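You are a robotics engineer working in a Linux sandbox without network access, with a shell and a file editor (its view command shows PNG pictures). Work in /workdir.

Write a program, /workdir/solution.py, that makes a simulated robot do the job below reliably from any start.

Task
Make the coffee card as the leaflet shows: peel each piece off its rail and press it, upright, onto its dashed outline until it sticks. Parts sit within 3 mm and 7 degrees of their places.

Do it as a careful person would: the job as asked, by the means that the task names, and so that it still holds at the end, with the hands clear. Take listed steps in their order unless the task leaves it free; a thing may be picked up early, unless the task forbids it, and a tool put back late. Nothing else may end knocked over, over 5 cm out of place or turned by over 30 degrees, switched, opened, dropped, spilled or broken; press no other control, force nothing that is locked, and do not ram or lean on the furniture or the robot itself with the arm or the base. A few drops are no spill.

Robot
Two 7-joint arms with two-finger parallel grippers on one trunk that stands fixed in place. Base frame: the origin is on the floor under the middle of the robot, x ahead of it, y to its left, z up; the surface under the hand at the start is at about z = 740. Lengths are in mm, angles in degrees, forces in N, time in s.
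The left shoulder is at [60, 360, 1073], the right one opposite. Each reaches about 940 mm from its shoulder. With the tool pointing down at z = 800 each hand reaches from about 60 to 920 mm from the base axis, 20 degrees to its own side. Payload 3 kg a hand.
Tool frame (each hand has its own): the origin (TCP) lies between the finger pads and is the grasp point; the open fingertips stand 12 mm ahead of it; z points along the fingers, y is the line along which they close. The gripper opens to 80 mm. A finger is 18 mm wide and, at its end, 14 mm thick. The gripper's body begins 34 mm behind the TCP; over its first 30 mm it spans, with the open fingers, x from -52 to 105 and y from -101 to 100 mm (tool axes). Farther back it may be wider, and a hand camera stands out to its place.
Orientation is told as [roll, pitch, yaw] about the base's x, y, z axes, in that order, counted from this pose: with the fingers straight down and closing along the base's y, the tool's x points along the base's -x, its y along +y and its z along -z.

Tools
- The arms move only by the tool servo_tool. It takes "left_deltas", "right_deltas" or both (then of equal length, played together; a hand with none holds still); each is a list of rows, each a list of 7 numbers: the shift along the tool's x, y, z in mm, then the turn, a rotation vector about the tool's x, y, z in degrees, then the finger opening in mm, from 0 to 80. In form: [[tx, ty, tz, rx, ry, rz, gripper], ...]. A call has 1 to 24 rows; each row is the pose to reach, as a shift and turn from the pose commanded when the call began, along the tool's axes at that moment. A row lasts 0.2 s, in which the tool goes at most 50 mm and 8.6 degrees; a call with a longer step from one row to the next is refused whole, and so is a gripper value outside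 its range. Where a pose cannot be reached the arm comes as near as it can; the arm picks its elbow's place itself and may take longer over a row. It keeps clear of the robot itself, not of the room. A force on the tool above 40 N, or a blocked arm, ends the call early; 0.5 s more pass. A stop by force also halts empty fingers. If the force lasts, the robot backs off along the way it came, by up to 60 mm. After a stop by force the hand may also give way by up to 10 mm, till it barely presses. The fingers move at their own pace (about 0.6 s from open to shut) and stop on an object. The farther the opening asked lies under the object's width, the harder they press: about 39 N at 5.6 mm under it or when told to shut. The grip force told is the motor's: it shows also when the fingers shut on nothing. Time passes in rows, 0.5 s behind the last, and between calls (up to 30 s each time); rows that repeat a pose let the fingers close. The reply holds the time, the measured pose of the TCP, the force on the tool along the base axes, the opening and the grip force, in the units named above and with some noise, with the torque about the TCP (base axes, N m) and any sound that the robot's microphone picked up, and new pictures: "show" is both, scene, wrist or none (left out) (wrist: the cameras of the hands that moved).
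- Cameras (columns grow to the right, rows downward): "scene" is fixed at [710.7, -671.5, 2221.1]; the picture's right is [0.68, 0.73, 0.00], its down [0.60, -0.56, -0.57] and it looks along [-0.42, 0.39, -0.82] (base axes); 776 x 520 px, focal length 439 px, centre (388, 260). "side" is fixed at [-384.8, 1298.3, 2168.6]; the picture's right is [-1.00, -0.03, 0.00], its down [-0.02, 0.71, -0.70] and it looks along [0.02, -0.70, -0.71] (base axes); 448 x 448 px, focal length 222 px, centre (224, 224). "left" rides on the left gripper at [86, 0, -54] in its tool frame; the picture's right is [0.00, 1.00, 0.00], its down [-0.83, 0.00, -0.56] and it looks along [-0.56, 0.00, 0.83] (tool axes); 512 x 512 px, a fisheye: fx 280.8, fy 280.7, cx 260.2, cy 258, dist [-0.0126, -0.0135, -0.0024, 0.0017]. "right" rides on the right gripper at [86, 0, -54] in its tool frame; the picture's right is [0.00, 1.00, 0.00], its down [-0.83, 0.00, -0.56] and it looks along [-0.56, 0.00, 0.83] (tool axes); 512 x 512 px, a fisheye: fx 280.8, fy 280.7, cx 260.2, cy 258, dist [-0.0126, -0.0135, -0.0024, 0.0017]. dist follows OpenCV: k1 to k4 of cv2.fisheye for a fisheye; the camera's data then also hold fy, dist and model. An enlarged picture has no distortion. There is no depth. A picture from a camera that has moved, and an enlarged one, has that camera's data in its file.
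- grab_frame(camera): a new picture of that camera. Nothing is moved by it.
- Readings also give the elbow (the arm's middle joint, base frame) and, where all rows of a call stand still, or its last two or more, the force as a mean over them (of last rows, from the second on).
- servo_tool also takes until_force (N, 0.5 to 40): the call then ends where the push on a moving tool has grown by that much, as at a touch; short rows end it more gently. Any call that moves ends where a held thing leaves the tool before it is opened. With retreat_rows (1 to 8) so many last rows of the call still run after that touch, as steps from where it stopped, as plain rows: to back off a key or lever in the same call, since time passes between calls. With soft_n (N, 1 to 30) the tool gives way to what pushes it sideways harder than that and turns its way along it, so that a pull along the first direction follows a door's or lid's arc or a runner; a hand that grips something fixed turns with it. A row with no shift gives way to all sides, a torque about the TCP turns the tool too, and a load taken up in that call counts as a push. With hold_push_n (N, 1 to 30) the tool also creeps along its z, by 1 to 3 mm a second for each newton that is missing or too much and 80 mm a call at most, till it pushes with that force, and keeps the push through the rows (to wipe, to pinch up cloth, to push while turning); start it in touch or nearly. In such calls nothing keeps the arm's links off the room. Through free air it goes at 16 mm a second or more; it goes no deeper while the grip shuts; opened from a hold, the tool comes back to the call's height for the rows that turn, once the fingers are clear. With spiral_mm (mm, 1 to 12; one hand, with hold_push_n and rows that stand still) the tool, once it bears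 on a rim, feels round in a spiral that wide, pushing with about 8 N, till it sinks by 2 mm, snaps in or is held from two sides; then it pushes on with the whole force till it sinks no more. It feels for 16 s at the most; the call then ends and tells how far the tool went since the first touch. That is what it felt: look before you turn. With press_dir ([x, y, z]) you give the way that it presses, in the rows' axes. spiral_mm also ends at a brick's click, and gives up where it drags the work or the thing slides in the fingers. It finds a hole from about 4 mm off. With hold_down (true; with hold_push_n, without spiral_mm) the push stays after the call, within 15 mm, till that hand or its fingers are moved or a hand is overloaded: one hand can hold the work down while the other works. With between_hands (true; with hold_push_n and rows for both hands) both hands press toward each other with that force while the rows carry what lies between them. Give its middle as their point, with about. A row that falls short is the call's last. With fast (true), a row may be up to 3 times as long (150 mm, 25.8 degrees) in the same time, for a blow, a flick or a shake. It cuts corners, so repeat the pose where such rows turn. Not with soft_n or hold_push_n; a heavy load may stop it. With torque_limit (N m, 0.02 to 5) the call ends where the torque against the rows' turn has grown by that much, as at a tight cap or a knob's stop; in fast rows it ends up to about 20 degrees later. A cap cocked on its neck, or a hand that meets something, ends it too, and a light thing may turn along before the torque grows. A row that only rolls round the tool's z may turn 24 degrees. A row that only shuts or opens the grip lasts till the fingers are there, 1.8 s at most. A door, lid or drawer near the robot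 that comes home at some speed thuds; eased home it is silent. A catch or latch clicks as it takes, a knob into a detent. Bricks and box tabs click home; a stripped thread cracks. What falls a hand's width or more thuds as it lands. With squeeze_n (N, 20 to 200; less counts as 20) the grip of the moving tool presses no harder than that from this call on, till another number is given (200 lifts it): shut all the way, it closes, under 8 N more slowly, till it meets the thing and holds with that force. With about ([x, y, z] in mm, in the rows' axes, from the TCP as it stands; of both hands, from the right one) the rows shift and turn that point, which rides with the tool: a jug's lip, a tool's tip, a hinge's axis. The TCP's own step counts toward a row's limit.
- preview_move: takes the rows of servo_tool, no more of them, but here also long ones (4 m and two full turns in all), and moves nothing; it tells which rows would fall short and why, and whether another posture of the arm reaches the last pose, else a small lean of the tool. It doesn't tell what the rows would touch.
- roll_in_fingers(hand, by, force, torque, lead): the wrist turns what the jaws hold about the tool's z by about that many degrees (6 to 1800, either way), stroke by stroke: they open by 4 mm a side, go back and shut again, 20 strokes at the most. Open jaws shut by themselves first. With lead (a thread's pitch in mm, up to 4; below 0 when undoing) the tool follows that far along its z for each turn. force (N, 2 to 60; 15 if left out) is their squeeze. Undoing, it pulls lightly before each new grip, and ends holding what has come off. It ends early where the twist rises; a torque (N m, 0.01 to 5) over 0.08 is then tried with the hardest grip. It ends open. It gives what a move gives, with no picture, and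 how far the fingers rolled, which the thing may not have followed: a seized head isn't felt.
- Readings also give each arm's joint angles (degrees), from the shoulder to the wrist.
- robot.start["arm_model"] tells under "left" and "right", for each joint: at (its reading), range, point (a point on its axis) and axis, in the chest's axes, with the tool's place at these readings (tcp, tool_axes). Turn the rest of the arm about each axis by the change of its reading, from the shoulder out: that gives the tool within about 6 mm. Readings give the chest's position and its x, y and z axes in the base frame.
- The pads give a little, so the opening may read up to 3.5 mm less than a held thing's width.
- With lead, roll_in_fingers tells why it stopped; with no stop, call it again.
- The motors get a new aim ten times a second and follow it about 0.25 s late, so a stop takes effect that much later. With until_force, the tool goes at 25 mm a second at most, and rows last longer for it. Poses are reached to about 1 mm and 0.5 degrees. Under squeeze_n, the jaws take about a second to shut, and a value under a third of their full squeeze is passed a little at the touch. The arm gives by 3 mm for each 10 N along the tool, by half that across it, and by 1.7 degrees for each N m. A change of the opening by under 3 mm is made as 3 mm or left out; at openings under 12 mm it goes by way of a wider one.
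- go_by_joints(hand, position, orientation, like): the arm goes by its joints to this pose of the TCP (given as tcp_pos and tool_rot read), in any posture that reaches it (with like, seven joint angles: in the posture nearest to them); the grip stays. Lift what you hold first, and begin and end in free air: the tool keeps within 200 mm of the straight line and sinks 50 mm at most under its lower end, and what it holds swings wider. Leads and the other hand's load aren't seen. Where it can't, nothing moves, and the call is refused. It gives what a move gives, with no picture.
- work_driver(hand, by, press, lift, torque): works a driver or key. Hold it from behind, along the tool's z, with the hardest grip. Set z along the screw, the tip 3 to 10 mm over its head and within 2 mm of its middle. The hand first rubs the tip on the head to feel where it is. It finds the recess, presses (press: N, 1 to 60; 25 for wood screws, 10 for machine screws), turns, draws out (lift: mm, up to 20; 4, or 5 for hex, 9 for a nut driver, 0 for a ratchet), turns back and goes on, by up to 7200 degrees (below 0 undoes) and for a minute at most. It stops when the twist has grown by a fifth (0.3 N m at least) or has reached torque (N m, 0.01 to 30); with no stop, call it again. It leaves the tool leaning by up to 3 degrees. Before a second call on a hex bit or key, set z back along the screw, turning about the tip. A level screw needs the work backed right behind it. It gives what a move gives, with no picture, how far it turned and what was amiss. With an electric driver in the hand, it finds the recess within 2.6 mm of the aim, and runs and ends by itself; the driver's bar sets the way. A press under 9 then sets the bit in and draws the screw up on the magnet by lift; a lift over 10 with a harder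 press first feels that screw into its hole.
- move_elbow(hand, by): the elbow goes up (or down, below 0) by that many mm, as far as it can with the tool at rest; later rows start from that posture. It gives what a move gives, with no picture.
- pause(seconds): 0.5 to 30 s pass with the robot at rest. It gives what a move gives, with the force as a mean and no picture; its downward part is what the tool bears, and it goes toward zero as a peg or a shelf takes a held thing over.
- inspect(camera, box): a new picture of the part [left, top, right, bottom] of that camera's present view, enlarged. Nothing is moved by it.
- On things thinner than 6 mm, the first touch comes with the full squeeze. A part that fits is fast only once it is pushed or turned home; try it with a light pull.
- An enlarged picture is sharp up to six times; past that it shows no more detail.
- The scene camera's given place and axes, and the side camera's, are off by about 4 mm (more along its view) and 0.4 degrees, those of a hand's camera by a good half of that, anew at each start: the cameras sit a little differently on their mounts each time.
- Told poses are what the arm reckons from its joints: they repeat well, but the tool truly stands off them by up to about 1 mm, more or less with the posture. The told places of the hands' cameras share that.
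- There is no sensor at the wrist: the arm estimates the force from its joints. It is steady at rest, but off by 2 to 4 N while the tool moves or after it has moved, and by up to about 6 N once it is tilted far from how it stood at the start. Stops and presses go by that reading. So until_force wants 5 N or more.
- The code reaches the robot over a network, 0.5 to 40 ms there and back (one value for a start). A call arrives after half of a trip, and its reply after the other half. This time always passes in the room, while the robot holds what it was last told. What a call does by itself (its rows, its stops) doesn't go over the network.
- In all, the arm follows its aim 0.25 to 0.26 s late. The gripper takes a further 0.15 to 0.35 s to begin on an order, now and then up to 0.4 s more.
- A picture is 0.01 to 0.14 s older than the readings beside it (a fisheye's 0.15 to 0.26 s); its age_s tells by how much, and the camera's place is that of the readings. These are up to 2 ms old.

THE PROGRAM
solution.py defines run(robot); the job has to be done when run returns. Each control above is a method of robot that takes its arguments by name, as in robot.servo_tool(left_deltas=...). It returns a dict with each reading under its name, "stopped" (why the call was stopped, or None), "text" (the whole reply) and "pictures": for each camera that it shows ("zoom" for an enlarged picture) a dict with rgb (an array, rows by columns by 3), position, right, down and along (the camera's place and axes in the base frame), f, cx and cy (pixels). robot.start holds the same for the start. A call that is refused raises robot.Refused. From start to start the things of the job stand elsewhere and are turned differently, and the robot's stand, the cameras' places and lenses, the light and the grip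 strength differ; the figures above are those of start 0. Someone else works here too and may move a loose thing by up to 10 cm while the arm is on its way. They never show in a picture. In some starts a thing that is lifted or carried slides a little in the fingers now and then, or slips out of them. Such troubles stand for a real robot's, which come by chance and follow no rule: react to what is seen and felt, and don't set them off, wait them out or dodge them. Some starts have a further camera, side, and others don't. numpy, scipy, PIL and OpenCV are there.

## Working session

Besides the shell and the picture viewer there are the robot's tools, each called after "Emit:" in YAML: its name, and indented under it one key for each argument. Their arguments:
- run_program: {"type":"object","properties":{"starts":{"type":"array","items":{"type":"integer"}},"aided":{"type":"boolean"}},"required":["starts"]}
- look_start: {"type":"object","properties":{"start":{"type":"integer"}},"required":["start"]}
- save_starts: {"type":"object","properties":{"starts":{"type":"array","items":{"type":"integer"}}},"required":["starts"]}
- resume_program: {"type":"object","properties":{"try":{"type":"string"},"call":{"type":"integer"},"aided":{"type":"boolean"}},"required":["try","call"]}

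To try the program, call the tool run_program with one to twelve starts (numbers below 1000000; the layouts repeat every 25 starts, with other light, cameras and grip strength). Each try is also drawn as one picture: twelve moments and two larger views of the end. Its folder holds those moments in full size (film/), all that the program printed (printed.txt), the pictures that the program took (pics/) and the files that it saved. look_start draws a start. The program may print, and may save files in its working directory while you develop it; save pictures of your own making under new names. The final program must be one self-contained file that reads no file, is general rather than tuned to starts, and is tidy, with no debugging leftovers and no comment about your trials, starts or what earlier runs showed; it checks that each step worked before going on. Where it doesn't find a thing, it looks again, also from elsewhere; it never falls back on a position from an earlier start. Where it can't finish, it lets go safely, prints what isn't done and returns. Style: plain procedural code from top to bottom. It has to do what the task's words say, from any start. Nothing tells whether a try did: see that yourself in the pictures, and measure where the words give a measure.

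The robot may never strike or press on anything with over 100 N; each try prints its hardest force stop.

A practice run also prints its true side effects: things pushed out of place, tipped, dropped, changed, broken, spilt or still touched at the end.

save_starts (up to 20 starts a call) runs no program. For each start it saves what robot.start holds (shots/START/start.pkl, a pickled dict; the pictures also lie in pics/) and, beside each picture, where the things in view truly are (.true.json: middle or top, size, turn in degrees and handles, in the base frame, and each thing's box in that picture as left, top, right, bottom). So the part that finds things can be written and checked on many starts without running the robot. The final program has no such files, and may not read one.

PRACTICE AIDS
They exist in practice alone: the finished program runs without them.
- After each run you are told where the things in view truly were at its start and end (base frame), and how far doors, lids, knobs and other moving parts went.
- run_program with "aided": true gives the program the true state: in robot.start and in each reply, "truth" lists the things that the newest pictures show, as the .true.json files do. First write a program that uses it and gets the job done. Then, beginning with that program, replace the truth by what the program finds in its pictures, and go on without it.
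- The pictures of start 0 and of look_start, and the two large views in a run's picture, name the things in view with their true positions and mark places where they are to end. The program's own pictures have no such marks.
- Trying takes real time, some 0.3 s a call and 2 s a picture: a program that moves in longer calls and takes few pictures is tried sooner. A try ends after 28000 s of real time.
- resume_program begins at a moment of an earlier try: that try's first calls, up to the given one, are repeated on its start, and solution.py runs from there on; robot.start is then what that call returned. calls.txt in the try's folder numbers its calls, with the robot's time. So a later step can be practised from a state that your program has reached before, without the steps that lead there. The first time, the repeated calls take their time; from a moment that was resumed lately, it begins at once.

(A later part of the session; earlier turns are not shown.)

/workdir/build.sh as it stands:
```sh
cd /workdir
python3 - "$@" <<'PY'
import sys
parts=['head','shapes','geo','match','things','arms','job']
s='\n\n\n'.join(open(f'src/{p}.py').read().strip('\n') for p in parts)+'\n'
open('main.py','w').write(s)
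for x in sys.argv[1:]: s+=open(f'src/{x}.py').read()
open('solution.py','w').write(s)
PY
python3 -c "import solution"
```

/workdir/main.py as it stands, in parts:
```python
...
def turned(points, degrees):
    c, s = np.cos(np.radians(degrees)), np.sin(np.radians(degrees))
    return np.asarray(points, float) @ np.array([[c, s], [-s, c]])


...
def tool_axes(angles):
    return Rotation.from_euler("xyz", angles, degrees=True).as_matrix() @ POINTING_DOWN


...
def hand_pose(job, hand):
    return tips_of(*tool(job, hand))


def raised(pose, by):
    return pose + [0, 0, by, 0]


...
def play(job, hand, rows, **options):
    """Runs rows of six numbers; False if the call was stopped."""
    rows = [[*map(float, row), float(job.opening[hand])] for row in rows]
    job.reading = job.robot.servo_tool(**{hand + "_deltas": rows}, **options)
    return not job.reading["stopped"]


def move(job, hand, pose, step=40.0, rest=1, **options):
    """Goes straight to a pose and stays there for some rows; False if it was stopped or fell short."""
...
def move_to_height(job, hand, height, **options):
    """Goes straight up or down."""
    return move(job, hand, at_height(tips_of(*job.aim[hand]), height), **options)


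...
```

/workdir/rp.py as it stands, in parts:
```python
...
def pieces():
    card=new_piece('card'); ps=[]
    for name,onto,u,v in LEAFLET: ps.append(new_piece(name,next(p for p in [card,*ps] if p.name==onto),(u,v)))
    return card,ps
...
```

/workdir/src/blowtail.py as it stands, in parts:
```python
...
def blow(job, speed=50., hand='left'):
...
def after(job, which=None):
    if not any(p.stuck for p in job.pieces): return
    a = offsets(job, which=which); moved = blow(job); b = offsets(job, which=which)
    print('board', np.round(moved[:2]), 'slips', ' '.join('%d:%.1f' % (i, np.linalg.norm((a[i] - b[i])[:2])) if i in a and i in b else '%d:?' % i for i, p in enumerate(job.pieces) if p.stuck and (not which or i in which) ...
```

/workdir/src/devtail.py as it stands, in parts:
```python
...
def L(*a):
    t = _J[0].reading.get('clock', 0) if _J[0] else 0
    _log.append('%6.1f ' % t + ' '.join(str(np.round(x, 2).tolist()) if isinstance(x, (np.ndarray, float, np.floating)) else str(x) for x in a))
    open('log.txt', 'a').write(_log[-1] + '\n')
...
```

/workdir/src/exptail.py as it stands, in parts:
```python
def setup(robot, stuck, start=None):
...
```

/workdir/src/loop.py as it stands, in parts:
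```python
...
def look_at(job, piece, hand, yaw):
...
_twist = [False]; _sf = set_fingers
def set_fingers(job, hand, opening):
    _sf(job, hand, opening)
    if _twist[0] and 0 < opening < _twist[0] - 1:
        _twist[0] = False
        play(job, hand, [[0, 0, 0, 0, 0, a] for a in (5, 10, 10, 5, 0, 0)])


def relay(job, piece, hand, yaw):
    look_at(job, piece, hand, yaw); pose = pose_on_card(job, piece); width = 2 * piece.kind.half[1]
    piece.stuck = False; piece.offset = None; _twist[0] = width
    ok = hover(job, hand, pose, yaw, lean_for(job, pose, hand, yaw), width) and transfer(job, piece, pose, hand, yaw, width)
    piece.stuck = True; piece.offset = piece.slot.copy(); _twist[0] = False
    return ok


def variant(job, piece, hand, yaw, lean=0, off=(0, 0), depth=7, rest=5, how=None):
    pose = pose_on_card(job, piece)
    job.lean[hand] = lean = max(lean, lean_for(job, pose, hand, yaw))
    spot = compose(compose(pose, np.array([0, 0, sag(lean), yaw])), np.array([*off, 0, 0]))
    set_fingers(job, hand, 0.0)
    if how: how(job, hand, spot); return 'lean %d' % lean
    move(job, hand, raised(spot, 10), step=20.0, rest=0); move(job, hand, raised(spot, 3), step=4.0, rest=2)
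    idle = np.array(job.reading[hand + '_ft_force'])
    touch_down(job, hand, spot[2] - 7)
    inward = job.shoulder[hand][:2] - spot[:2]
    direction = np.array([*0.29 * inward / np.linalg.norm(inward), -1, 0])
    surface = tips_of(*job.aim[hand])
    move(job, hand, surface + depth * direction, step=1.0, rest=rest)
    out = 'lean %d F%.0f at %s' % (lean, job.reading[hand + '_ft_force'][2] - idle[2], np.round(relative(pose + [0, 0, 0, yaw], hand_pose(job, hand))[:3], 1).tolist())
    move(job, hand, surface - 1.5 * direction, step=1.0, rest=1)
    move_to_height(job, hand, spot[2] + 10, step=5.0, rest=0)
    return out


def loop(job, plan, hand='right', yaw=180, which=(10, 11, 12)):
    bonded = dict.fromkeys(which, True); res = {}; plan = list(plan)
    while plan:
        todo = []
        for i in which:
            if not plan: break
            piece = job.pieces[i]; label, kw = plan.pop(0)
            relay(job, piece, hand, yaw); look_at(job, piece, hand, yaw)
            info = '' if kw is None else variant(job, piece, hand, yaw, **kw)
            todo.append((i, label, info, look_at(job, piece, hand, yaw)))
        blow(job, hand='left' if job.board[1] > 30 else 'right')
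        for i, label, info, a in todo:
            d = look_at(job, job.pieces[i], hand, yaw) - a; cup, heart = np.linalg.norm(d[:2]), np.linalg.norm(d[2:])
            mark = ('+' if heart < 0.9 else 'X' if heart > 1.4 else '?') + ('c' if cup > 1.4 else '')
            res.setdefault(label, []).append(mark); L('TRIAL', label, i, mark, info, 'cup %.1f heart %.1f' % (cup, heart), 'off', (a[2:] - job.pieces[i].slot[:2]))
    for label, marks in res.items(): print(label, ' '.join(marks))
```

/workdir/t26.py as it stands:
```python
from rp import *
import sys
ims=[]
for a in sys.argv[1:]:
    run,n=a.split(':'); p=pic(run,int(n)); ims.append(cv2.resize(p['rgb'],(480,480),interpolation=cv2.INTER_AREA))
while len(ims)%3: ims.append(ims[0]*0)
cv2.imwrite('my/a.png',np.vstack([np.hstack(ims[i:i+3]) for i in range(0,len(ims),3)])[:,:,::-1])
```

```bash
cd /workdir && cat rp.py | head -20; python3 t26.py 055_start18:38 055_start18:69 055_start18:216 055_start18:37 055_start18:68 055_start18:215
```

```text
import glob,pickle,json,cv2,numpy as np
from main import *
from dev import sheet
np.set_printoptions(suppress=True,precision=2,linewidth=170)
def rdir(run): return sorted(glob.glob(f'runs/{run}*'), key=len)[0]
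_c={}
def pic(run,n):
    d=rdir(run); p=pickle.load(open(f'{d}/p{n:03d}.pkl','rb'))
    if d not in _c: _c[d]=[(f,json.load(open(f))) for f in sorted(glob.glob(d+'/pics/*.json')) if 'true' not in f and '/000_' not in f]
    c=[f for f,j in _c[d] if abs(j['cx']-p['cx'])+abs(j['cy']-p['cy'])+abs(j['f']-p['f'])<.01 and np.abs(np.array(j['along'])-p['along']).max()<1e-5 and abs(j['age_s']-p['age_s'])<1e-6 and np.linalg.norm(np.array(j['position'])-p['position'])<12]
    p['rgb']=cv2.imread(c[0][:-5]+'.png')[:,:,::-1].copy(); return p
def pieces():
    card=new_piece('card'); ps=[]
    for name,onto,u,v in LEAFLET: ps.append(new_piece(name,next(p for p in [card,*ps] if p.name==onto),(u,v)))
    return card,ps
def overlay(p,piece,pose,half,s,leave_out=None):
    pose=np.array(pose,float); v,sh=top_view([p],pose,(int(half[0]*s),int(half[1]*s)),s); v=v.clip(0,255).astype('uint8')
    m=model_of(piece,pose,p['position'],leave_out)
    P=on_face(pose,m[:,:2])+m[:,:3]*[0,0,1]; q=turned(seen_at(p['position'],P,pose[2])-pose[:2],-pose[3])*s+[int(half[0]*s),int(half[1]*s)]
    for a,k in list(zip(q,m[:,6]))[::2]: cv2.circle(v,(int(round(a[0])),int(round(a[1]))),0,(0,255,255) if k==0 else (255,0,255),-1)
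```

View /workdir/my/a.png

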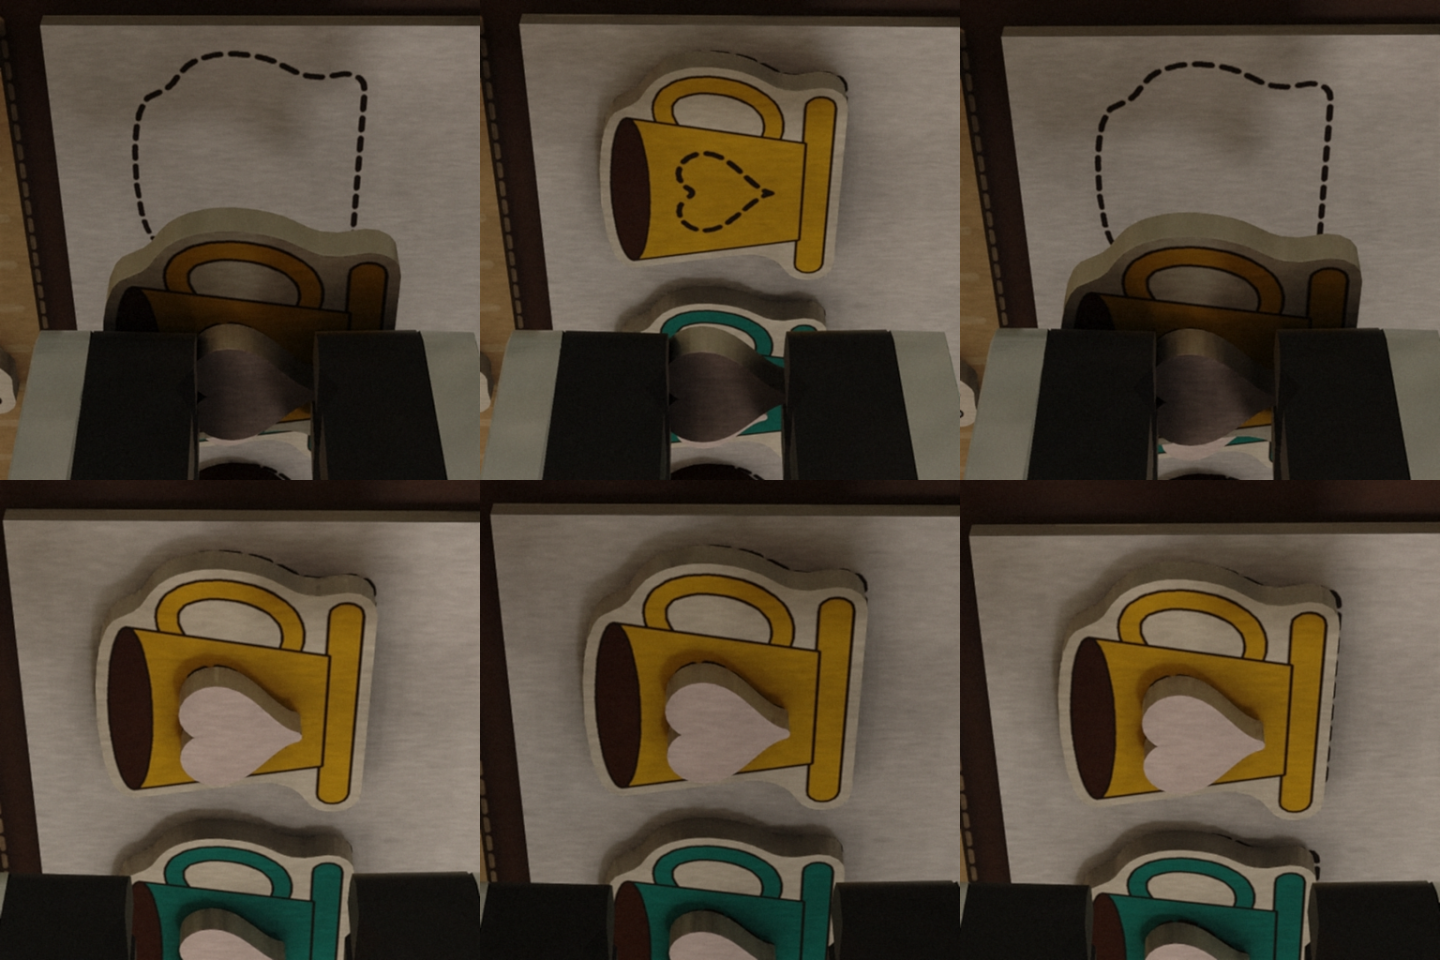

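```bash
cd /workdir && python3 - <<'E'
s=open('src/loop.py').read()
s=s.replace("""            relay(job, piece, hand, yaw); look_at(job, piece, hand, yaw)
""","""            if not relay(job, piece, hand, yaw):
                plan.append((label, kw)); label, kw = 'void', {}
            look_at(job, piece, hand, yaw)
""")
s=s.replace("if how: how(job, hand, spot); return 'lean %d' % lean","if how: return 'lean %d %s' % (lean, how(job, hand, spot))")
s+='''

def script(*calls, inward=0.29):
    """Each call is a list of depths below the nominal surface."""
    def how(job, hand, spot):
        move(job, hand, raised(spot, 10), step=20.0, rest=0); move(job, hand, raised(spot, 2.5), step=4.0, rest=3)
        idle = np.array(job.reading[hand + '_ft_force']); out = []
        v = job.shoulder[hand][:2] - spot[:2]; v = inward * v / np.linalg.norm(v); axes = job.aim[hand][1]
        at = lambda d: np.r_[v * max(d, 0), -d]
        now = -2.5
        for depths in calls:
            play(job, hand, [np.r_[axes.T @ (at(d) - at(now)), 0, 0, 0] for d in depths]); now = depths[-1]
            out.append('%s@%.1f' % (np.round(np.array(job.reading[hand + '_ft_force']) - idle).astype(int).tolist(), hand_pose(job, hand)[2] - spot[2]))
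        job.aim[hand] = (job.aim[hand][0] + at(now) - at(-2.5), axes)
        move_to_height(job, hand, spot[2] + 10, step=5.0, rest=0)
        return ' '.join(out).replace(', ', ',')
    return dict(how=how)


def ramp(a, b, n): return list(np.linspace(a, b, n + 1)[1:])
'''
open('src/loop.py','w').write(s)
E
cat > src/exp1.py <<'E'


def run(robot):
    job = setup(robot, 13)
    blow(job); blow(job)
    slow_in = [ramp(-2, 3, 24), ramp(3, 10, 12) + [10] * 4]; fast_in = [[10] * 6]
    slow_out = [ramp(10, 4, 20), ramp(4, -2, 24)]; fast_out = [[-3]]
    V = [('slow-slow', script(*slow_in, *slow_out)), ('slow-fast', script(*slow_in, *fast_out)),
         ('fast-slow', script(*fast_in, *slow_out)), ('fast-fast', script(*fast_in, *fast_out))]
    loop(job, V * 9)
E
sh build.sh devtail exptail blowtail loop exp1
```

```text
(no output)
```

Emit:
resume_program:
  try: "050_start18"
  call: 460

```text
start 18: the program ran to its end; ended at 3078 s after 1711 calls; force stops 2, the hardest at 57 N; side effects: none; picture: runs/056_start18/film.png
truly, at the start (base frame, mm): tan ribbed panel middle [680.0, 335.0, 760.0], turned -90.0 degrees; white lower panel middle [585.0, 335.0, 760.0], turned -90.0 degrees; red cup cutout middle [595.0, -115.0, 761.0], turned -90.0 degrees; steam cutout middle [680.0, -116.0, 761.0], turned -90.0 degrees; teal cup cutout middle [595.0, -170.0, 761.0], turned -90.0 degrees; steam cutout middle [680.0, -171.0, 761.0], turned -90.0 degrees; yellow cup cutout middle [595.0, -60.0, 761.0], turned -90.0 degrees; steam cutout middle [680.0, -61.0, 761.0], turned -90.0 degrees; oval coffee label middle [770.0, 380.0, 761.0], turned -90.0 degrees; pink greeting banner middle [770.0, 290.0, 761.0], turned -90.0 degrees;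 large brown card middle [680.0, 110.0, 751.0], turned -90.0 degrees; green project board middle [680.0, 110.0, 749.0], turned -90.0 degrees
truly, at the end (base frame, mm): tan ribbed panel middle [709.0, 7.0, 753.0], turned -90.0 degrees; white lower panel middle [647.0, 6.0, 753.0], turned -90.0 degrees; red cup cutout middle [654.0, 73.0, 755.0], turned -88.0 degrees; steam cutout middle [699.0, -20.0, 755.0], turned -90.0 degrees; small heart cutout middle [655.0, -56.0, 758.0], turned -85.0 degrees; teal cup cutout middle [655.0, -21.0, 755.0], turned -83.0 degrees; steam cutout middle [701.0, -57.0, 755.0], turned -89.0 degrees; small heart cutout middle [654.0, -18.0, 758.0], turned -82.0 degrees; yellow cup cutout middle [655.0, -58.0, 755.0], turned -86.0 degrees; steam cutout middle [700.0, 73.0, 755.0], turned -90.0 degrees; small heart cutout middle [654.0, 76.0, 758.0], turned -87.0 degrees; oval coffee label middle [654.0, 25.0, 755.0], turned -89.0 degrees; pink greeting banner middle [721.0, 26.0, 755.0], turned -89.0 degrees; green project board middle [677.0, 6.0, 749.0], turned -90.0 degrees; large brown card middle [677.0, 6.0, 751.0], turned -90.0 degrees; coffee card leaflet middle [942.0, 98.0, 873.0], turned -90.0 degrees
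slow-slow + + + X X + X + +
slow-fast + + + X + + + X +
fast-slow X + + X X X X X X
fast-fast X + X X + + X X +
void + + + +
```

```bash
cd /workdir && grep TRIAL runs/056_start18/log.txt | cut -c14-170 | grep -v void | sort -s -k1,1 | sed 's/lean 0 //; s/ cup.*off/ off/'; grep -n "above 40\|blocked" runs/056_start18/log.txt | cut -c1-200 | head
```

```text
fast-fast 10 X [-2,-2,16]@0.4 [-1,-1,0]@2.8 off [-0.32, -0.32]
fast-fast 11 + [-1,-4,18]@0.4 [1,-1,0]@2.0 off [-1.0, -0.2]
fast-fast 10 X [0,1,16]@0.5 [0,-1,2]@2.3 off [-0.27, 0.45]
fast-fast 11 X [-1,-4,19]@0.3 [0,0,-1]@1.9 off [-0.8, 0.33]
fast-fast 12 + [-1,-4,18]@0.1 [0,-1,0]@2.2 off [0.2, 0.13]
fast-fast 10 + [0,0,15]@0.4 [1,0,-1]@2.4 off [-0.32, 0.51]
fast-fast 11 X [-1,-1,16]@0.3 [-1,2,0]@3.5 off [0.23, 0.19]
fast-fast 12 X [-1,-3,17]@0.4 [-1,-2,0]@2.1 off [-0.61, 0.61]
fast-fast 12 + [-1,0,18]@0.1 [-2,1,0]@1.7 off [-0.23, 0.17]
fast-slow 12 X [-2,0,19]@0.3 [-3,-2,11]@0.5 [0,0,0]@1.7 off [-0.69, 0.22]
fast-slow 10 + [-2,0,17]@0.1 [0,2,7]@0.4 [1,2,0]@1.6 off [0.17, 0.35]
fast-slow 12 + [-1,-2,17]@0.2 [-1,-2,8]@0.3 [0,-1,-1]@1.6 off [0.24, 0.34]
fast-slow 10 X [-4,-1,18]@0.2 [-1,0,8]@0.4 [0,0,1]@1.6 off [-0.64, 0.63]
fast-slow 11 X [0,-1,18]@0.4 [0,-1,9]@0.6 [1,0,1]@1.7 off [0.19, -0.08]
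fast-slow 12 X [-2,-1,19]@0.0 [0,0,10]@0.2 [0,1,1]@1.5 off [-0.27, -0.01]
fast-slow 10 X [-2,-3,15]@0.2 [-2,-2,8]@0.3 [-1,-2,-1]@1.5 off [-0.67, 0.58]
fast-slow 11 X [-4,-2,17]@0.3 [-3,-1,9]@0.4 [-1,1,0]@1.7 off [-0.28, -0.11]
fast-slow 11 X [-1,-1,18]@0.2 [-1,0,10]@0.3 [-1,-1,2]@1.7 off [-0.18, 0.34]
slow-fast 11 + [-5,-3,8]@0.6 [-5,-2,18]@0.4 [-1,0,0]@2.0 off [0.11, 0.33]
slow-fast 12 + [2,1,4]@0.4 [0,0,17]@0.2 [0,0,-2]@1.7 off [-0.02, -0.12]
slow-fast 10 + [2,2,6]@0.5 [1,0,15]@0.3 [1,2,0]@2.5 off [-0.6, 0.6]
slow-fast 11 X [0,1,6]@0.4 [1,1,16]@0.2 [1,-1,0]@2.6 off [0.14, 0.25]
slow-fast 12 + [1,-1,6]@0.4 [0,-1,18]@0.2 [1,2,0]@2.2 off [-0.61, 0.98]
slow-fast 10 + [2,0,8]@0.7 [1,-2,18]@0.5 [1,0,1]@1.9 off [-1.18, 0.31]
slow-fast 11 + [0,0,8]@0.5 [0,-2,20]@0.3 [2,0,0]@2.1 off [-0.71, -0.15]
slow-fast 12 X [1,1,5]@0.6 [-1,-1,17]@0.3 [0,1,1]@2.4 off [-0.02, 0.09]
slow-fast 10 + [2,0,4]@0.5 [1,-1,15]@0.3 [0,-2,0]@2.6 off [-0.46, 0.48]
slow-slow 10 + [-2,0,6]@0.7 [-2,-1,15]@0.5 [0,0,7]@0.7 [-1,0,-2]@1.5 off [-1.17, 0.46]
slow-slow 12 + [-1,1,6]@0.1 [-1,0,18]@-0.1 [1,0,8]@0.1 [1,2,0]@1.5 off [-0.4, -0.29]
slow-slow 10 + [0,0,8]@0.3 [1,1,17]@0.1 [-1,-1,10]@0.2 [0,-1,0]@1.5 off [0.11, 0.22]
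slow-slow 11 X [-1,0,6]@0.5 [-1,-2,17]@0.3 [0,-1,9]@0.5 [-1,0,-1]@1.6 off [-0.56, 0.3]
slow-slow 10 X [-1,1,5]@0.7 [0,-1,16]@0.5 [0,0,8]@0.6 [2,0,0]@1.7 off [-1.01, 0.3]
slow-slow 11 + [0,2,6]@0.5 [-1,0,17]@0.4 [0,1,9]@0.5 [0,0,0]@1.6 off [-0.34, 0.14]
slow-slow 12 X [1,-1,6]@0.4 [-1,-3,18]@0.2 [1,-1,8]@0.4 [-2,-2,1]@1.5 off [-0.24, -0.4]
slow-slow 10 + [2,0,6]@0.3 [2,0,17]@0.1 [1,-1,8]@0.2 [1,-1,-1]@1.7 off [-0.44, 0.72]
slow-slow 10 + [0,2,6]@0.5 [-1,0,17]@0.3 [0,1,8]@0.5 [0,0,0]@1.5 off [-0.55, 0.39]
```

```bash
cd /workdir && python3 - <<'E'
s=open('src/loop.py').read()
s=s.replace("""            if not relay(job, piece, hand, yaw):
""","""            fresh = bonded[i] or np.linalg.norm((piece.offset - piece.slot)[:2]) > 4.2
            if fresh and not relay(job, piece, hand, yaw):
""")
s=s.replace("todo.append((i, label, info,","todo.append((i, label, ('R ' if fresh else 'L ') + info,")
s=s.replace("            res.setdefault(label","            bonded[i] = mark[0] != 'X'\n            res.setdefault(label")
s=s.replace("label, kw = 'void', {}","label, kw = 'void', dict(depth=4)")
open('src/loop.py','w').write(s)
E
cat > src/exp1.py <<'E'


def run(robot):
    job = setup(robot, 13)
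    blow(job); blow(job)
    V = [('d%.1f' % d, script(ramp(-2, d, int((d + 2) / 0.24)), [d] * 6, ramp(d, -2, 5))) for d in (0.3, 1.2, 2.2, 3.5)]
    loop(job, V * 9)
E
sh build.sh devtail exptail blowtail loop exp1
```

```text
(no output)
```

Emit:
resume_program:
  try: "050_start18"
  call: 460

```text
start 18: the program ran to its end; ended at 2815 s after 1603 calls; force stops 0; side effects: none; picture: runs/057_start18/film.png
truly, at the start (base frame, mm): tan ribbed panel middle [680.0, 335.0, 760.0], turned -90.0 degrees; white lower panel middle [585.0, 335.0, 760.0], turned -90.0 degrees; red cup cutout middle [595.0, -115.0, 761.0], turned -90.0 degrees; steam cutout middle [680.0, -116.0, 761.0], turned -90.0 degrees; teal cup cutout middle [595.0, -170.0, 761.0], turned -90.0 degrees; steam cutout middle [680.0, -171.0, 761.0], turned -90.0 degrees; yellow cup cutout middle [595.0, -60.0, 761.0], turned -90.0 degrees; steam cutout middle [680.0, -61.0, 761.0], turned -90.0 degrees; oval coffee label middle [770.0, 380.0, 761.0], turned -90.0 degrees; pink greeting banner middle [770.0, 290.0, 761.0], turned -90.0 degrees; large brown card middle [680.0, 110.0, 751.0], turned -90.0 degrees; green project board middle [680.0, 110.0, 749.0], turned -90.0 degrees
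truly, at the end (base frame, mm): tan ribbed panel middle [709.0, 7.0, 753.0], turned -90.0 degrees; white lower panel middle [648.0, 6.0, 753.0], turned -90.0 degrees; red cup cutout middle [653.0, 74.0, 755.0], turned -90.0 degrees; steam cutout middle [699.0, -20.0, 755.0], turned -90.0 degrees; small heart cutout middle [652.0, -53.0, 758.0], turned -90.0 degrees; teal cup cutout middle [654.0, -21.0, 755.0], turned -110.0 degrees; steam cutout middle [701.0, -57.0, 755.0], turned -89.0 degrees; small heart cutout middle [654.0, -19.0, 758.0], turned -109.0 degrees; yellow cup cutout middle [652.0, -58.0, 755.0], turned -92.0 degrees; steam cutout middle [700.0, 74.0, 755.0], turned -90.0 degrees; small heart cutout middle [653.0, 73.0, 758.0], turned -92.0 degrees; oval coffee label middle [655.0, 25.0, 755.0], turned -89.0 degrees; pink greeting banner middle [721.0, 27.0, 755.0], turned -90.0 degrees; large brown card middle [677.0, 6.0, 751.0], turned -90.0 degrees; green project board middle [678.0, 7.0, 749.0], turned -90.0 degrees; coffee card leaflet middle [942.0, 98.0, 873.0], turned -90.0 degrees
d0.3 X + X + + + + + +
d1.2 + + + + + + + + +
d2.2 + + + X X + + + +
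d3.5 X + + + + + + X X
void + + + + +
```

```bash
cd /workdir && cat > tr.sh <<'E'
grep TRIAL runs/$1*/log.txt | sed 's/^.*TRIAL //' | grep -v void | sort -s -k1,1 | sed 's/lean 0 //; s/ cup.*off.*//; s/ \[[^]]*\]@[0-9.]*$//'
E
sh tr.sh 057
```

```text
d0.3 10 X R [0,-1,3]@0.7 [0,-1,4]@0.7
d0.3 11 + R [-1,0,2]@0.5 [-1,1,2]@0.5
d0.3 12 X R [-1,0,4]@0.5 [0,0,4]@0.5
d0.3 10 + R [0,0,3]@0.5 [0,0,3]@0.5
d0.3 11 + R [0,2,3]@0.7 [1,2,3]@0.7
d0.3 12 + R [-1,0,4]@0.4 [0,0,4]@0.4
d0.3 10 + R [-2,-1,2]@0.6 [-2,-1,3]@0.6
d0.3 12 + R [0,0,1]@0.5 [0,0,1]@0.5
d0.3 10 + L [1,0,3]@0.6 [1,0,3]@0.6
d1.2 11 + R [-2,-2,5]@0.6 [-2,-2,4]@0.6
d1.2 12 + R [0,-1,4]@0.5 [0,0,4]@0.6
d1.2 10 + R [-1,-1,4]@0.5 [-1,-1,4]@0.5
d1.2 11 + R [-2,-2,3]@0.6 [-1,-3,3]@0.6
d1.2 12 + L [0,-2,6]@0.4 [0,-2,6]@0.4
d1.2 10 + L [0,-1,3]@0.5 [0,-1,3]@0.5
d1.2 10 + R [0,-2,5]@0.3 [0,-2,4]@0.3
d1.2 12 + L [-3,-1,3]@0.5 [-3,-1,3]@0.5
d1.2 11 + R [0,0,5]@0.4 [0,-1,5]@0.4
d2.2 12 + R [0,0,7]@0.5 [0,0,7]@0.5
d2.2 10 + L [-2,-1,6]@0.5 [-3,-1,6]@0.5
d2.2 11 + R [1,1,4]@0.7 [1,1,4]@0.7
d2.2 12 X R [0,2,5]@0.4 [0,2,5]@0.4
d2.2 10 X R [0,0,5]@0.6 [0,0,5]@0.6
d2.2 12 + R [0,0,7]@0.5 [0,0,7]@0.5
d2.2 10 + R [-1,-1,5]@0.6 [0,-1,6]@0.6
d2.2 11 + R [-1,-2,7]@0.4 [-1,-2,7]@0.4
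d2.2 11 + R [2,-1,7]@0.6 [2,-1,7]@0.6
d3.5 10 X L [0,0,7]@0.4 [-1,0,7]@0.4
d3.5 11 + R [1,0,7]@0.4 [1,-1,7]@0.4
d3.5 12 + L [0,-2,7]@0.2 [0,-2,7]@0.2
d3.5 10 + R [0,-1,6]@0.5 [0,-1,6]@0.5
d3.5 12 + R [-2,0,6]@0.4 [-2,0,6]@0.4
d3.5 10 + R [0,0,6]@0.6 [0,0,6]@0.6
d3.5 11 + R [0,1,8]@0.2 [0,1,8]@0.2
d3.5 12 X R [1,1,8]@0.4 [1,0,8]@0.4
d3.5 10 X R [-2,0,6]@0.3 [-2,0,6]@0.3
```

```bash
cd /workdir && cat >> src/loop.py <<'E'


def chain(job, plan, hand='right', yaw=180, which=(10, 11, 12)):
    """No re-laying: the state before each press is known from the last blow."""
    state = dict.fromkeys(which, '?'); res = {}
    for label, kw in plan:
        todo = []
        for i in which:
            piece = job.pieces[i]; a = look_at(job, piece, hand, yaw); info = ''
            if kw is not None:
                info = variant(job, piece, hand, yaw, **kw); a = look_at(job, piece, hand, yaw)
            todo.append((i, info, a))
        blow(job, hand='left' if job.board[1] > 30 else 'right')
        for i, info, a in todo:
            d = look_at(job, job.pieces[i], hand, yaw) - a; cup, heart = np.linalg.norm(d[:2]), np.linalg.norm(d[2:])
            mark = ('+' if heart < 0.9 else 'X' if heart > 1.4 else '?')
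            res.setdefault(label, []).append(state[i] + mark + ('c' if cup > 1.4 else '')); L('TRIAL', label, i, state[i] + mark, info, 'cup %.1f heart %.1f' % (cup, heart), 'off', 0)
            state[i] = mark
    for label, marks in res.items(): print(label, ' '.join(marks))
E
cat > src/exp1.py <<'E'


def run(robot):
    job = setup(robot, 13)
    blow(job); blow(job)
    chain(job, [('none', None), ('d4', dict(depth=4)), ('fast', script([10] * 6, [-3]))] * 7)
E
sh build.sh devtail exptail blowtail loop exp1
```

```text
(no output)
```

Emit:
resume_program:
  try: "050_start18"
  call: 460

```text
start 18: the program ran to its end; ended at 2176 s after 1064 calls; force stops 2, the hardest at 54 N; side effects: none; picture: runs/058_start18/film.png
truly, at the start (base frame, mm): tan ribbed panel middle [680.0, 335.0, 760.0], turned -90.0 degrees; white lower panel middle [585.0, 335.0, 760.0], turned -90.0 degrees; red cup cutout middle [595.0, -115.0, 761.0], turned -90.0 degrees; steam cutout middle [680.0, -116.0, 761.0], turned -90.0 degrees; teal cup cutout middle [595.0, -170.0, 761.0], turned -90.0 degrees; steam cutout middle [680.0, -171.0, 761.0], turned -90.0 degrees; yellow cup cutout middle [595.0, -60.0, 761.0], turned -90.0 degrees; steam cutout middle [680.0, -61.0, 761.0], turned -90.0 degrees; oval coffee label middle [770.0, 380.0, 761.0], turned -90.0 degrees; pink greeting banner middle [770.0, 290.0, 761.0], turned -90.0 degrees; large brown card middle [680.0, 110.0, 751.0], turned -90.0 degrees; green project board middle [680.0, 110.0, 749.0], turned -90.0 degrees
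truly, at the end (base frame, mm): tan ribbed panel middle [706.0, 30.0, 753.0], turned -90.0 degrees; white lower panel middle [645.0, 30.0, 753.0], turned -90.0 degrees; red cup cutout middle [651.0, 97.0, 755.0], turned -90.0 degrees; steam cutout middle [696.0, 4.0, 755.0], turned -90.0 degrees; small heart cutout middle [650.0, -32.0, 758.0], turned -90.0 degrees; teal cup cutout middle [651.0, 2.0, 755.0], turned -90.0 degrees; steam cutout middle [698.0, -33.0, 755.0], turned -90.0 degrees; small heart cutout middle [651.0, 5.0, 758.0], turned -91.0 degrees; yellow cup cutout middle [651.0, -34.0, 755.0], turned -90.0 degrees; steam cutout middle [698.0, 97.0, 755.0], turned -90.0 degrees; small heart cutout middle [651.0, 105.0, 758.0], turned -89.0 degrees; oval coffee label middle [652.0, 49.0, 755.0], turned -89.0 degrees; pink greeting banner middle [718.0, 50.0, 755.0], turned -90.0 degrees; large brown card middle [674.0, 30.0, 751.0], turned -90.0 degrees; green project board middle [675.0, 31.0, 749.0], turned -90.0 degrees; coffee card leaflet middle [942.0, 98.0, 873.0], turned -90.0 degrees
none ?X ?+ ?+ XX ++ ++ ++ ++ ++ ++ ++ ++ ++ ++ ++ ++ ++ ++ ++ ++ ++
d4 X+ ++ ++ X+ ++ ++ ++ ++ ++ ++ ++ ++ ++ ++ ++ ++ ++ ++ ++ ++ ++
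fast +X ++ ++ ++ ++ ++ ++ ++ ++ ++ ++ ++ ++ ++ ++ ++ ++ ++ ++ ++ ++
```

```bash
cd /workdir && cat > src/exp1.py <<'E'


def run(robot):
    axes = tool_axes(robot.start['right_tool_rot']); p = np.array(robot.start['right_tcp_pos'])
    inward = np.array([60, -360]) - p[:2]; way = axes.T @ np.array([*0.29 * inward / np.linalg.norm(inward), -1])
    def rows(vs): return robot.servo_tool(right_deltas=[[*map(float, v), 0, 0, 0, 0] for v in vs])
    def dab():
        r = rows([k * 4.5 * way for k in [0.3, 0.55, 0.8, *[1] * 7]]); print(r['right_ft_force'], r['right_tcp_pos'])
        rows([-k * 4.5 * way for k in [0.2, 0.45, 0.7, 1]])
    robot.pause(seconds=30); dab(); robot.pause(seconds=30); dab()
    r = robot.servo_tool(right_deltas=[[0, 0, -z, 0, 0, 0, 0] for z in (1, 2, 4, 8, 14, 22, 30, 30)])
    job = setup(robot, 11, r)
    after(job, (10,))
E
sh build.sh devtail exptail blowtail loop exp1
```

```text
(no output)
```

Emit:
resume_program:
  try: "050_start18"
  call: 392

```text
start 18: the program ran to its end; ended at 776 s after 43 calls; force stops 0; side effects: none; picture: runs/059_start18/film.png
truly, at the start (base frame, mm): tan ribbed panel middle [680.0, 335.0, 760.0], turned -90.0 degrees; white lower panel middle [585.0, 335.0, 760.0], turned -90.0 degrees; red cup cutout middle [595.0, -115.0, 761.0], turned -90.0 degrees; steam cutout middle [680.0, -116.0, 761.0], turned -90.0 degrees; teal cup cutout middle [595.0, -170.0, 761.0], turned -90.0 degrees; steam cutout middle [680.0, -171.0, 761.0], turned -90.0 degrees; yellow cup cutout middle [595.0, -60.0, 761.0], turned -90.0 degrees; steam cutout middle [680.0, -61.0, 761.0], turned -90.0 degrees; oval coffee label middle [770.0, 380.0, 761.0], turned -90.0 degrees; pink greeting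 banner middle [770.0, 290.0, 761.0], turned -90.0 degrees; large brown card middle [680.0, 110.0, 751.0], turned -90.0 degrees; green project board middle [680.0, 110.0, 749.0], turned -90.0 degrees
truly, at the end (base frame, mm): tan ribbed panel middle [710.0, 78.0, 753.0], turned -90.0 degrees; white lower panel middle [649.0, 77.0, 753.0], turned -90.0 degrees; red cup cutout middle [654.0, 144.0, 755.0], turned -90.0 degrees; steam cutout middle [700.0, 51.0, 755.0], turned -90.0 degrees; small heart cutout middle [760.0, -147.0, 761.0], turned -90.0 degrees; teal cup cutout middle [655.0, 49.0, 755.0], turned -90.0 degrees; steam cutout middle [702.0, 14.0, 755.0], turned -89.0 degrees; small heart cutout middle [760.0, -202.0, 761.0], turned -90.0 degrees; yellow cup cutout middle [655.0, 13.0, 755.0], turned -90.0 degrees; steam cutout middle [701.0, 144.0, 755.0], turned -90.0 degrees; small heart cutout middle [654.0, 149.0, 758.0], turned -90.0 degrees; oval coffee label middle [655.0, 96.0, 755.0], turned -89.0 degrees; pink greeting banner middle [722.0, 97.0, 755.0], turned -89.0 degrees; green project board middle [679.0, 78.0, 749.0], turned -90.0 degrees; large brown card middle [678.0, 77.0, 751.0], turned -90.0 degrees; coffee card leaflet middle [942.0, 98.0, 873.0], turned -90.0 degrees
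[-0.2, -0.6, 3.8] [654.7, 179.2, 773.7]
[1.2, -0.9, 4.2] [654.8, 179.3, 773.5]
board [ -0. -31.] slips 10:3.8
```

```bash
cd /workdir && python3 - <<'E'
s=open('src/exp1.py').read()
s=s.replace("robot.pause(seconds=30); dab(); robot.pause(seconds=30); dab()","rows([axes.T @ [0, k, 0] for k in (2, 4, 4)]); dab()")
open('src/exp1.py','w').write(s)
E
sh build.sh devtail exptail blowtail loop exp1
```

```text
(no output)
```

Emit:
resume_program:
  try: "050_start18"
  call: 392

```text
start 18: the program ran to its end; ended at 712 s after 40 calls; force stops 0; side effects: none; picture: runs/060_start18/film.png
truly, at the start (base frame, mm): tan ribbed panel middle [680.0, 335.0, 760.0], turned -90.0 degrees; white lower panel middle [585.0, 335.0, 760.0], turned -90.0 degrees; red cup cutout middle [595.0, -115.0, 761.0], turned -90.0 degrees; steam cutout middle [680.0, -116.0, 761.0], turned -90.0 degrees; teal cup cutout middle [595.0, -170.0, 761.0], turned -90.0 degrees; steam cutout middle [680.0, -171.0, 761.0], turned -90.0 degrees; yellow cup cutout middle [595.0, -60.0, 761.0], turned -90.0 degrees; steam cutout middle [680.0, -61.0, 761.0], turned -90.0 degrees; oval coffee label middle [770.0, 380.0, 761.0], turned -90.0 degrees; pink greeting banner middle [770.0, 290.0, 761.0], turned -90.0 degrees; large brown card middle [680.0, 110.0, 751.0], turned -90.0 degrees; green project board middle [680.0, 110.0, 749.0], turned -90.0 degrees
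truly, at the end (base frame, mm): tan ribbed panel middle [710.0, 79.0, 753.0], turned -90.0 degrees; white lower panel middle [648.0, 78.0, 753.0], turned -90.0 degrees; red cup cutout middle [654.0, 145.0, 755.0], turned -90.0 degrees; steam cutout middle [700.0, 52.0, 755.0], turned -90.0 degrees; small heart cutout middle [760.0, -147.0, 761.0], turned -90.0 degrees; teal cup cutout middle [655.0, 51.0, 755.0], turned -90.0 degrees; steam cutout middle [702.0, 15.0, 755.0], turned -89.0 degrees; small heart cutout middle [760.0, -202.0, 761.0], turned -90.0 degrees; yellow cup cutout middle [655.0, 14.0, 755.0], turned -90.0 degrees; steam cutout middle [701.0, 146.0, 755.0], turned -90.0 degrees; small heart cutout middle [654.0, 146.0, 758.0], turned -89.0 degrees; oval coffee label middle [655.0, 97.0, 755.0], turned -89.0 degrees; pink greeting banner middle [722.0, 99.0, 755.0], turned -89.0 degrees; green project board middle [679.0, 78.0, 749.0], turned -90.0 degrees; large brown card middle [678.0, 78.0, 751.0], turned -90.0 degrees; coffee card leaflet middle [942.0, 98.0, 873.0], turned -90.0 degrees
[0.2, 1.0, 4.2] [654.9, 183.1, 773.7]
board [ -2. -31.] slips 10:0.0
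```

```bash
cd /workdir && cat > src/exp1.py <<'E'


def run(robot):
    job = setup(robot, 13)
    blow(job); blow(job)
    F = script([10] * 6, [-3])
    V = [('l%d_o%.1f' % (lean, o), dict(F, lean=lean, off=(o, 0))) for lean, o in ((5, 8.5), (10, 8.5), (5, 6), (5, 11), (0, 8.5), (0, -8.5), (5, 4))]
    loop(job, V * 6)
E
python3 - <<'E'
s=open('/workdir/src/loop.py').read()
s=s.replace("""        play(job, hand, [[0, 0, 0, 0, 0, a] for a in (5, 10, 10, 5, 0, 0)])""","""        _twist.append(0); k = 1 if len(_twist) % 2 else -1
        play(job, hand, [[0, 0, 0, 0, 0, a * k] for a in (5, 10, 10, 5, 0, 0)])""")
open('/workdir/src/loop.py','w').write(s)
E
sh build.sh devtail exptail blowtail loop exp1
```

```text
(no output)
```

Emit:
resume_program:
  try: "050_start18"
  call: 460

```text
start 18: the program ran to its end; ended at 2192 s after 1151 calls; force stops 1, the hardest at 50 N; side effects: none; picture: runs/061_start18/film.png
truly, at the start (base frame, mm): tan ribbed panel middle [680.0, 335.0, 760.0], turned -90.0 degrees; white lower panel middle [585.0, 335.0, 760.0], turned -90.0 degrees; red cup cutout middle [595.0, -115.0, 761.0], turned -90.0 degrees; steam cutout middle [680.0, -116.0, 761.0], turned -90.0 degrees; teal cup cutout middle [595.0, -170.0, 761.0], turned -90.0 degrees; steam cutout middle [680.0, -171.0, 761.0], turned -90.0 degrees; yellow cup cutout middle [595.0, -60.0, 761.0], turned -90.0 degrees; steam cutout middle [680.0, -61.0, 761.0], turned -90.0 degrees; oval coffee label middle [770.0, 380.0, 761.0], turned -90.0 degrees; pink greeting banner middle [770.0, 290.0, 761.0], turned -90.0 degrees; large brown card middle [680.0, 110.0, 751.0], turned -90.0 degrees; green project board middle [680.0, 110.0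, 749.0], turned -90.0 degrees
truly, at the end (base frame, mm): tan ribbed panel middle [707.0, 23.0, 753.0], turned -90.0 degrees; white lower panel middle [646.0, 23.0, 753.0], turned -90.0 degrees; red cup cutout middle [652.0, 90.0, 755.0], turned -90.0 degrees; steam cutout middle [698.0, -4.0, 755.0], turned -90.0 degrees; small heart cutout middle [652.0, -39.0, 758.0], turned -87.0 degrees; teal cup cutout middle [652.0, -5.0, 755.0], turned -91.0 degrees; steam cutout middle [699.0, -41.0, 755.0], turned -89.0 degrees; small heart cutout middle [652.0, -3.0, 758.0], turned -89.0 degrees; yellow cup cutout middle [652.0, -43.0, 755.0], turned -90.0 degrees; steam cutout middle [699.0, 90.0, 755.0], turned -90.0 degrees; small heart cutout middle [652.0, 91.0, 758.0], turned -89.0 degrees; oval coffee label middle [653.0, 41.0, 755.0], turned -89.0 degrees; pink greeting banner middle [719.0, 43.0, 755.0], turned -90.0 degrees; large brown card middle [676.0, 23.0, 751.0], turned -90.0 degrees; green project board middle [676.0, 23.0, 749.0], turned -90.0 degrees; coffee card leaflet middle [942.0, 98.0, 873.0], turned -90.0 degrees
l5_o8.5 + X X + X X
l10_o8.5 + X X X + X
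l5_o6.0 X X X X X X
l5_o11.0 X X + + X X
l0_o8.5 X X + X X +
l0_o-8.5 X X X + Xc X
l5_o4.0 + X X X + X
```

```bash
cd /workdir && cat >> src/loop.py <<'E'


def ascend(shifts=(0,), first=-1.4, step=0.4, until=5.0, hold=4):
    def how(job, hand, spot):
        move(job, hand, raised(spot, 10), step=20.0, rest=0); move(job, hand, raised(spot, 2.5), step=4.0, rest=3)
        idle = job.reading[hand + '_ft_force'][2]; out = []
        v = job.shoulder[hand][:2] - spot[:2]; v = 0.29 * v / np.linalg.norm(v); axes = job.aim[hand][1]
        at = lambda d, s: np.r_[v * max(d, 0) + turned([s, 0], spot[3]), -d]
        now = at(-2.5, 0); s0 = 0
        for k in range(16):
            d = first + step * k; s = shifts[k % len(shifts)]
            pts = [at(-2.5, s0), at(-2.5, s0), at(-2.5, s), at(-2.5, s)] + [at(d, s)] * hold
            play(job, hand, [np.r_[axes.T @ (p - now), 0, 0, 0] for p in pts]); now = pts[-1]; s0 = s
            f = job.reading[hand + '_ft_force'][2] - idle; out.append('%.0f' % f)
            if f > until: break
        play(job, hand, [np.r_[axes.T @ (at(-2.5, s0) - now), 0, 0, 0]] * 2)
        job.aim[hand] = (job.aim[hand][0] + at(-2.5, s0) - at(-2.5, 0), axes)
        move_to_height(job, hand, spot[2] + 10, step=5.0, rest=0)
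        return ','.join(out)
    return dict(how=how)
E
cat > src/exp1.py <<'E'


def run(robot):
    job = setup(robot, 13)
    blow(job); blow(job)
    V = [('R1', ascend()), ('R2', dict(ascend((0, -1.5, 1.5)), lean=5, off=(8.5, 0)))]
    loop(job, V * 21)
E
sh build.sh devtail exptail blowtail loop exp1
```

```text
(no output)
```

Emit:
resume_program:
  try: "050_start18"
  call: 460

```text
start 18: the program ran to its end; ended at 3915 s after 2300 calls; force stops 2, the hardest at 58 N; side effects: none; picture: runs/062_start18/film.png
truly, at the start (base frame, mm): tan ribbed panel middle [680.0, 335.0, 760.0], turned -90.0 degrees; white lower panel middle [585.0, 335.0, 760.0], turned -90.0 degrees; red cup cutout middle [595.0, -115.0, 761.0], turned -90.0 degrees; steam cutout middle [680.0, -116.0, 761.0], turned -90.0 degrees; teal cup cutout middle [595.0, -170.0, 761.0], turned -90.0 degrees; steam cutout middle [680.0, -171.0, 761.0], turned -90.0 degrees; yellow cup cutout middle [595.0, -60.0, 761.0], turned -90.0 degrees; steam cutout middle [680.0, -61.0, 761.0], turned -90.0 degrees; oval coffee label middle [770.0, 380.0, 761.0], turned -90.0 degrees; pink greeting banner middle [770.0, 290.0, 761.0], turned -90.0 degrees; large brown card middle [680.0, 110.0, 751.0], turned -90.0 degrees; green project board middle [680.0, 110.0, 749.0], turned -90.0 degrees
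truly, at the end (base frame, mm): tan ribbed panel middle [709.0, 13.0, 753.0], turned -90.0 degrees; white lower panel middle [648.0, 13.0, 753.0], turned -90.0 degrees; red cup cutout middle [654.0, 80.0, 755.0], turned -86.0 degrees; steam cutout middle [699.0, -14.0, 755.0], turned -90.0 degrees; small heart cutout middle [654.0, -49.0, 758.0], turned -77.0 degrees; teal cup cutout middle [652.0, -16.0, 755.0], turned -100.0 degrees; steam cutout middle [701.0, -51.0, 755.0], turned -90.0 degrees; small heart cutout middle [653.0, -14.0, 758.0], turned -99.0 degrees; yellow cup cutout middle [655.0, -51.0, 755.0], turned -78.0 degrees; steam cutout middle [700.0, 80.0, 755.0], turned -90.0 degrees; small heart cutout middle [653.0, 82.0, 758.0], turned -86.0 degrees; oval coffee label middle [654.0, 31.0, 755.0], turned -89.0 degrees; pink greeting banner middle [721.0, 33.0, 755.0], turned -90.0 degrees; green project board middle [677.0, 12.0, 749.0], turned -90.0 degrees; large brown card middle [677.0, 13.0, 751.0], turned -90.0 degrees; coffee card leaflet middle [942.0, 98.0, 873.0], turned -90.0 degrees
R1 + + + + + + + + + + + + +c + + + + + + + +
R2 + +c + + + + + + + + + + + + + + +c + + + +
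void + + + X
```

```bash
cd /workdir; grep "TRIAL\|LINEFAIL\|PICKFAIL" runs/062_start18/log.txt | sed 's/^ *//; s/TRIAL //; s/off \[.*//; s/lean //' | cut -c1-90
```

```text
1027.5 R1 10 + R 0 1,0,1,1,2,2,3,4,4,3,4,5,5 cup 0.1 heart 0.0 
1030.6 R2 11 + R 5 -0,0,-1,2,3,3,2,3,4,5,7 cup 0.2 heart 0.0 
1033.1 R1 12 + R 0 -1,-1,0,2,1,3,2,5 cup 0.1 heart 0.0 
1176.1   line_up => None LINEFAIL
1226.7 R2 10 +c R 5 -0,-0,2,1,1,3,4,4,5,3,6 cup 2.5 heart 0.0 
1229.5 R1 11 + R 0 0,0,1,1,5,4,2,5 cup 0.1 heart 0.0 
1232.0 void 12 + R 0 F8 at [-0.1, -0.1, 0.6] cup 0.1 heart 0.0 
1415.5 R1 10 + R 0 1,0,1,2,2,3,3,3,3,7 cup 0.0 heart 0.0 
1418.3 R2 11 + R 5 -0,-1,0,1,2,0,2,2,5 cup 0.0 heart 0.0 
1420.5 R1 12 + R 0 0,0,-1,0,2,3,5,5 cup 0.0 heart 0.0 
1557.8   line_up => None LINEFAIL
1607.9 R2 10 + R 5 -0,1,1,2,3,3,4,5,5 cup 0.3 heart 0.0 
1610.5 R1 11 + R 0 1,1,1,2,3,4,3,6 cup 0.1 heart 0.0 
1612.6 void 12 + R 0 F6 at [0.5, 0.1, 0.4] cup 0.1 heart 0.0 
1807.0 R1 10 + R 0 1,1,2,2,2,3,3,3,5 cup 0.2 heart 0.0 
1809.7 R2 11 + R 5 -2,-1,-2,-1,1,2,1,2,4,4,4,7 cup 0.1 heart 0.0 
1811.9 R1 12 + R 0 -0,-1,-1,0,1,2,2,4,4,5 cup 0.1 heart 0.0 
1901.0   line_up => None LINEFAIL
1996.1 R2 10 + R 5 -0,-0,-0,1,1,2,2,4,5,6 cup 0.0 heart 0.0 
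1998.8 void 11 + R 0 F7 at [0.5, 0.1, 0.4] cup 0.1 heart 0.0 
2001.1 R2 12 + R 5 0,0,1,3,3,2,4,4,6 cup 0.1 heart 0.0 
2088.8   line_up => None LINEFAIL
2200.9 R1 10 + R 0 -1,-0,2,0,2,3,2,4,5 cup 0.1 heart 0.0 
2203.7 void 11 X R 0 F8 at [-0.2, -0.3, 0.5] cup 0.1 heart 3.6 
2206.0 R1 12 + R 0 -0,-1,1,-0,1,2,3,1,4,3,5,7 cup 0.1 heart 0.0 
2406.1 R2 10 + R 5 -0,-0,-1,3,2,3,4,3,5 cup 0.0 heart 0.0 
2409.1 R1 11 + R 0 -1,-1,-1,0,-0,2,2,3,2,5,4,6 cup 0.1 heart 0.0 
2411.6 R2 12 + R 5 1,1,2,2,2,5,4,5,7 cup 0.0 heart 0.0 
2607.9 R1 10 + R 0 1,1,2,0,2,3,4,4,4,4,5,5 cup 0.0 heart 0.0 
2610.7 R2 11 + R 5 0,0,2,2,3,4,4,2,5 cup 0.7 heart 0.0 
2613.2 R1 12 +c R 0 0,-1,-1,-0,0,3,3,3,4,5 cup 5.5 heart 0.0 
2817.3 R2 10 + R 5 -1,-2,-1,0,2,1,3,2,3,2,4,6 cup 0.1 heart 0.0 
2820.0 R1 11 + R 0 -1,-1,-2,-0,1,2,0,3,3,4,5,5 cup 0.1 heart 0.0 
2822.4 R2 12 + R 5 0,0,1,1,4,3,3,5,6 cup 0.0 heart 0.0 
3014.6 R1 10 + R 0 0,1,2,2,3,3,5,5,6 cup 0.1 heart 0.0 
3017.3 R2 11 + R 5 0,-0,0,1,2,2,3,3,3,4,5 cup 0.0 heart 0.0 
3019.8 R1 12 + R 0 0,-0,1,1,1,3,3,4,4,5 cup 0.1 heart 0.0 
3224.5 R2 10 + R 5 -1,-0,2,4,3,4,3,4,6 cup 0.1 heart 0.0 
3227.1 R1 11 + R 0 -0,-1,0,1,-0,2,1,4,4,4,4,5 cup 0.0 heart 0.0 
3229.5 R2 12 + R 5 0,-0,-0,1,3,3,2,3,4,5,5,7 cup 0.0 heart 0.0 
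3422.7 R1 10 + R 0 0,1,2,2,2,4,4,6 cup 0.0 heart 0.0 
3425.4 R2 11 + R 5 0,0,0,2,2,1,3,4,5,5,6 cup 0.1 heart 0.0 
3427.8 R1 12 + R 0 0,-0,0,0,1,2,3,5,4,4,5,5 cup 0.0 heart 0.0 
3625.3 R2 10 +c R 5 -0,1,1,2,3,3,3,5,5 cup 2.7 heart 0.0 
3628.0 R1 11 + R 0 0,0,0,0,2,4,3,4,3,5,6 cup 0.0 heart 0.0 
3630.3 R2 12 + R 5 1,0,0,2,2,4,4,2,6 cup 0.1 heart 0.0 
3817.8 R2 10 + R 5 -0,-1,1,2,2,3,5,4,4,6 cup 0.1 heart 0.0 
3820.4 R2 11 + R 5 1,1,0,2,3,4,2,3,3,4,7 cup 0.1 heart 0.0 
3823.0 R1 12 + R 0 0,1,1,2,3,3,4,5 cup 0.1 heart 0.0 
3914.9 R2 10 + R 5 -0,1,1,2,1,3,4,4,4,5,6 cup 0.1 heart 0.0 
```

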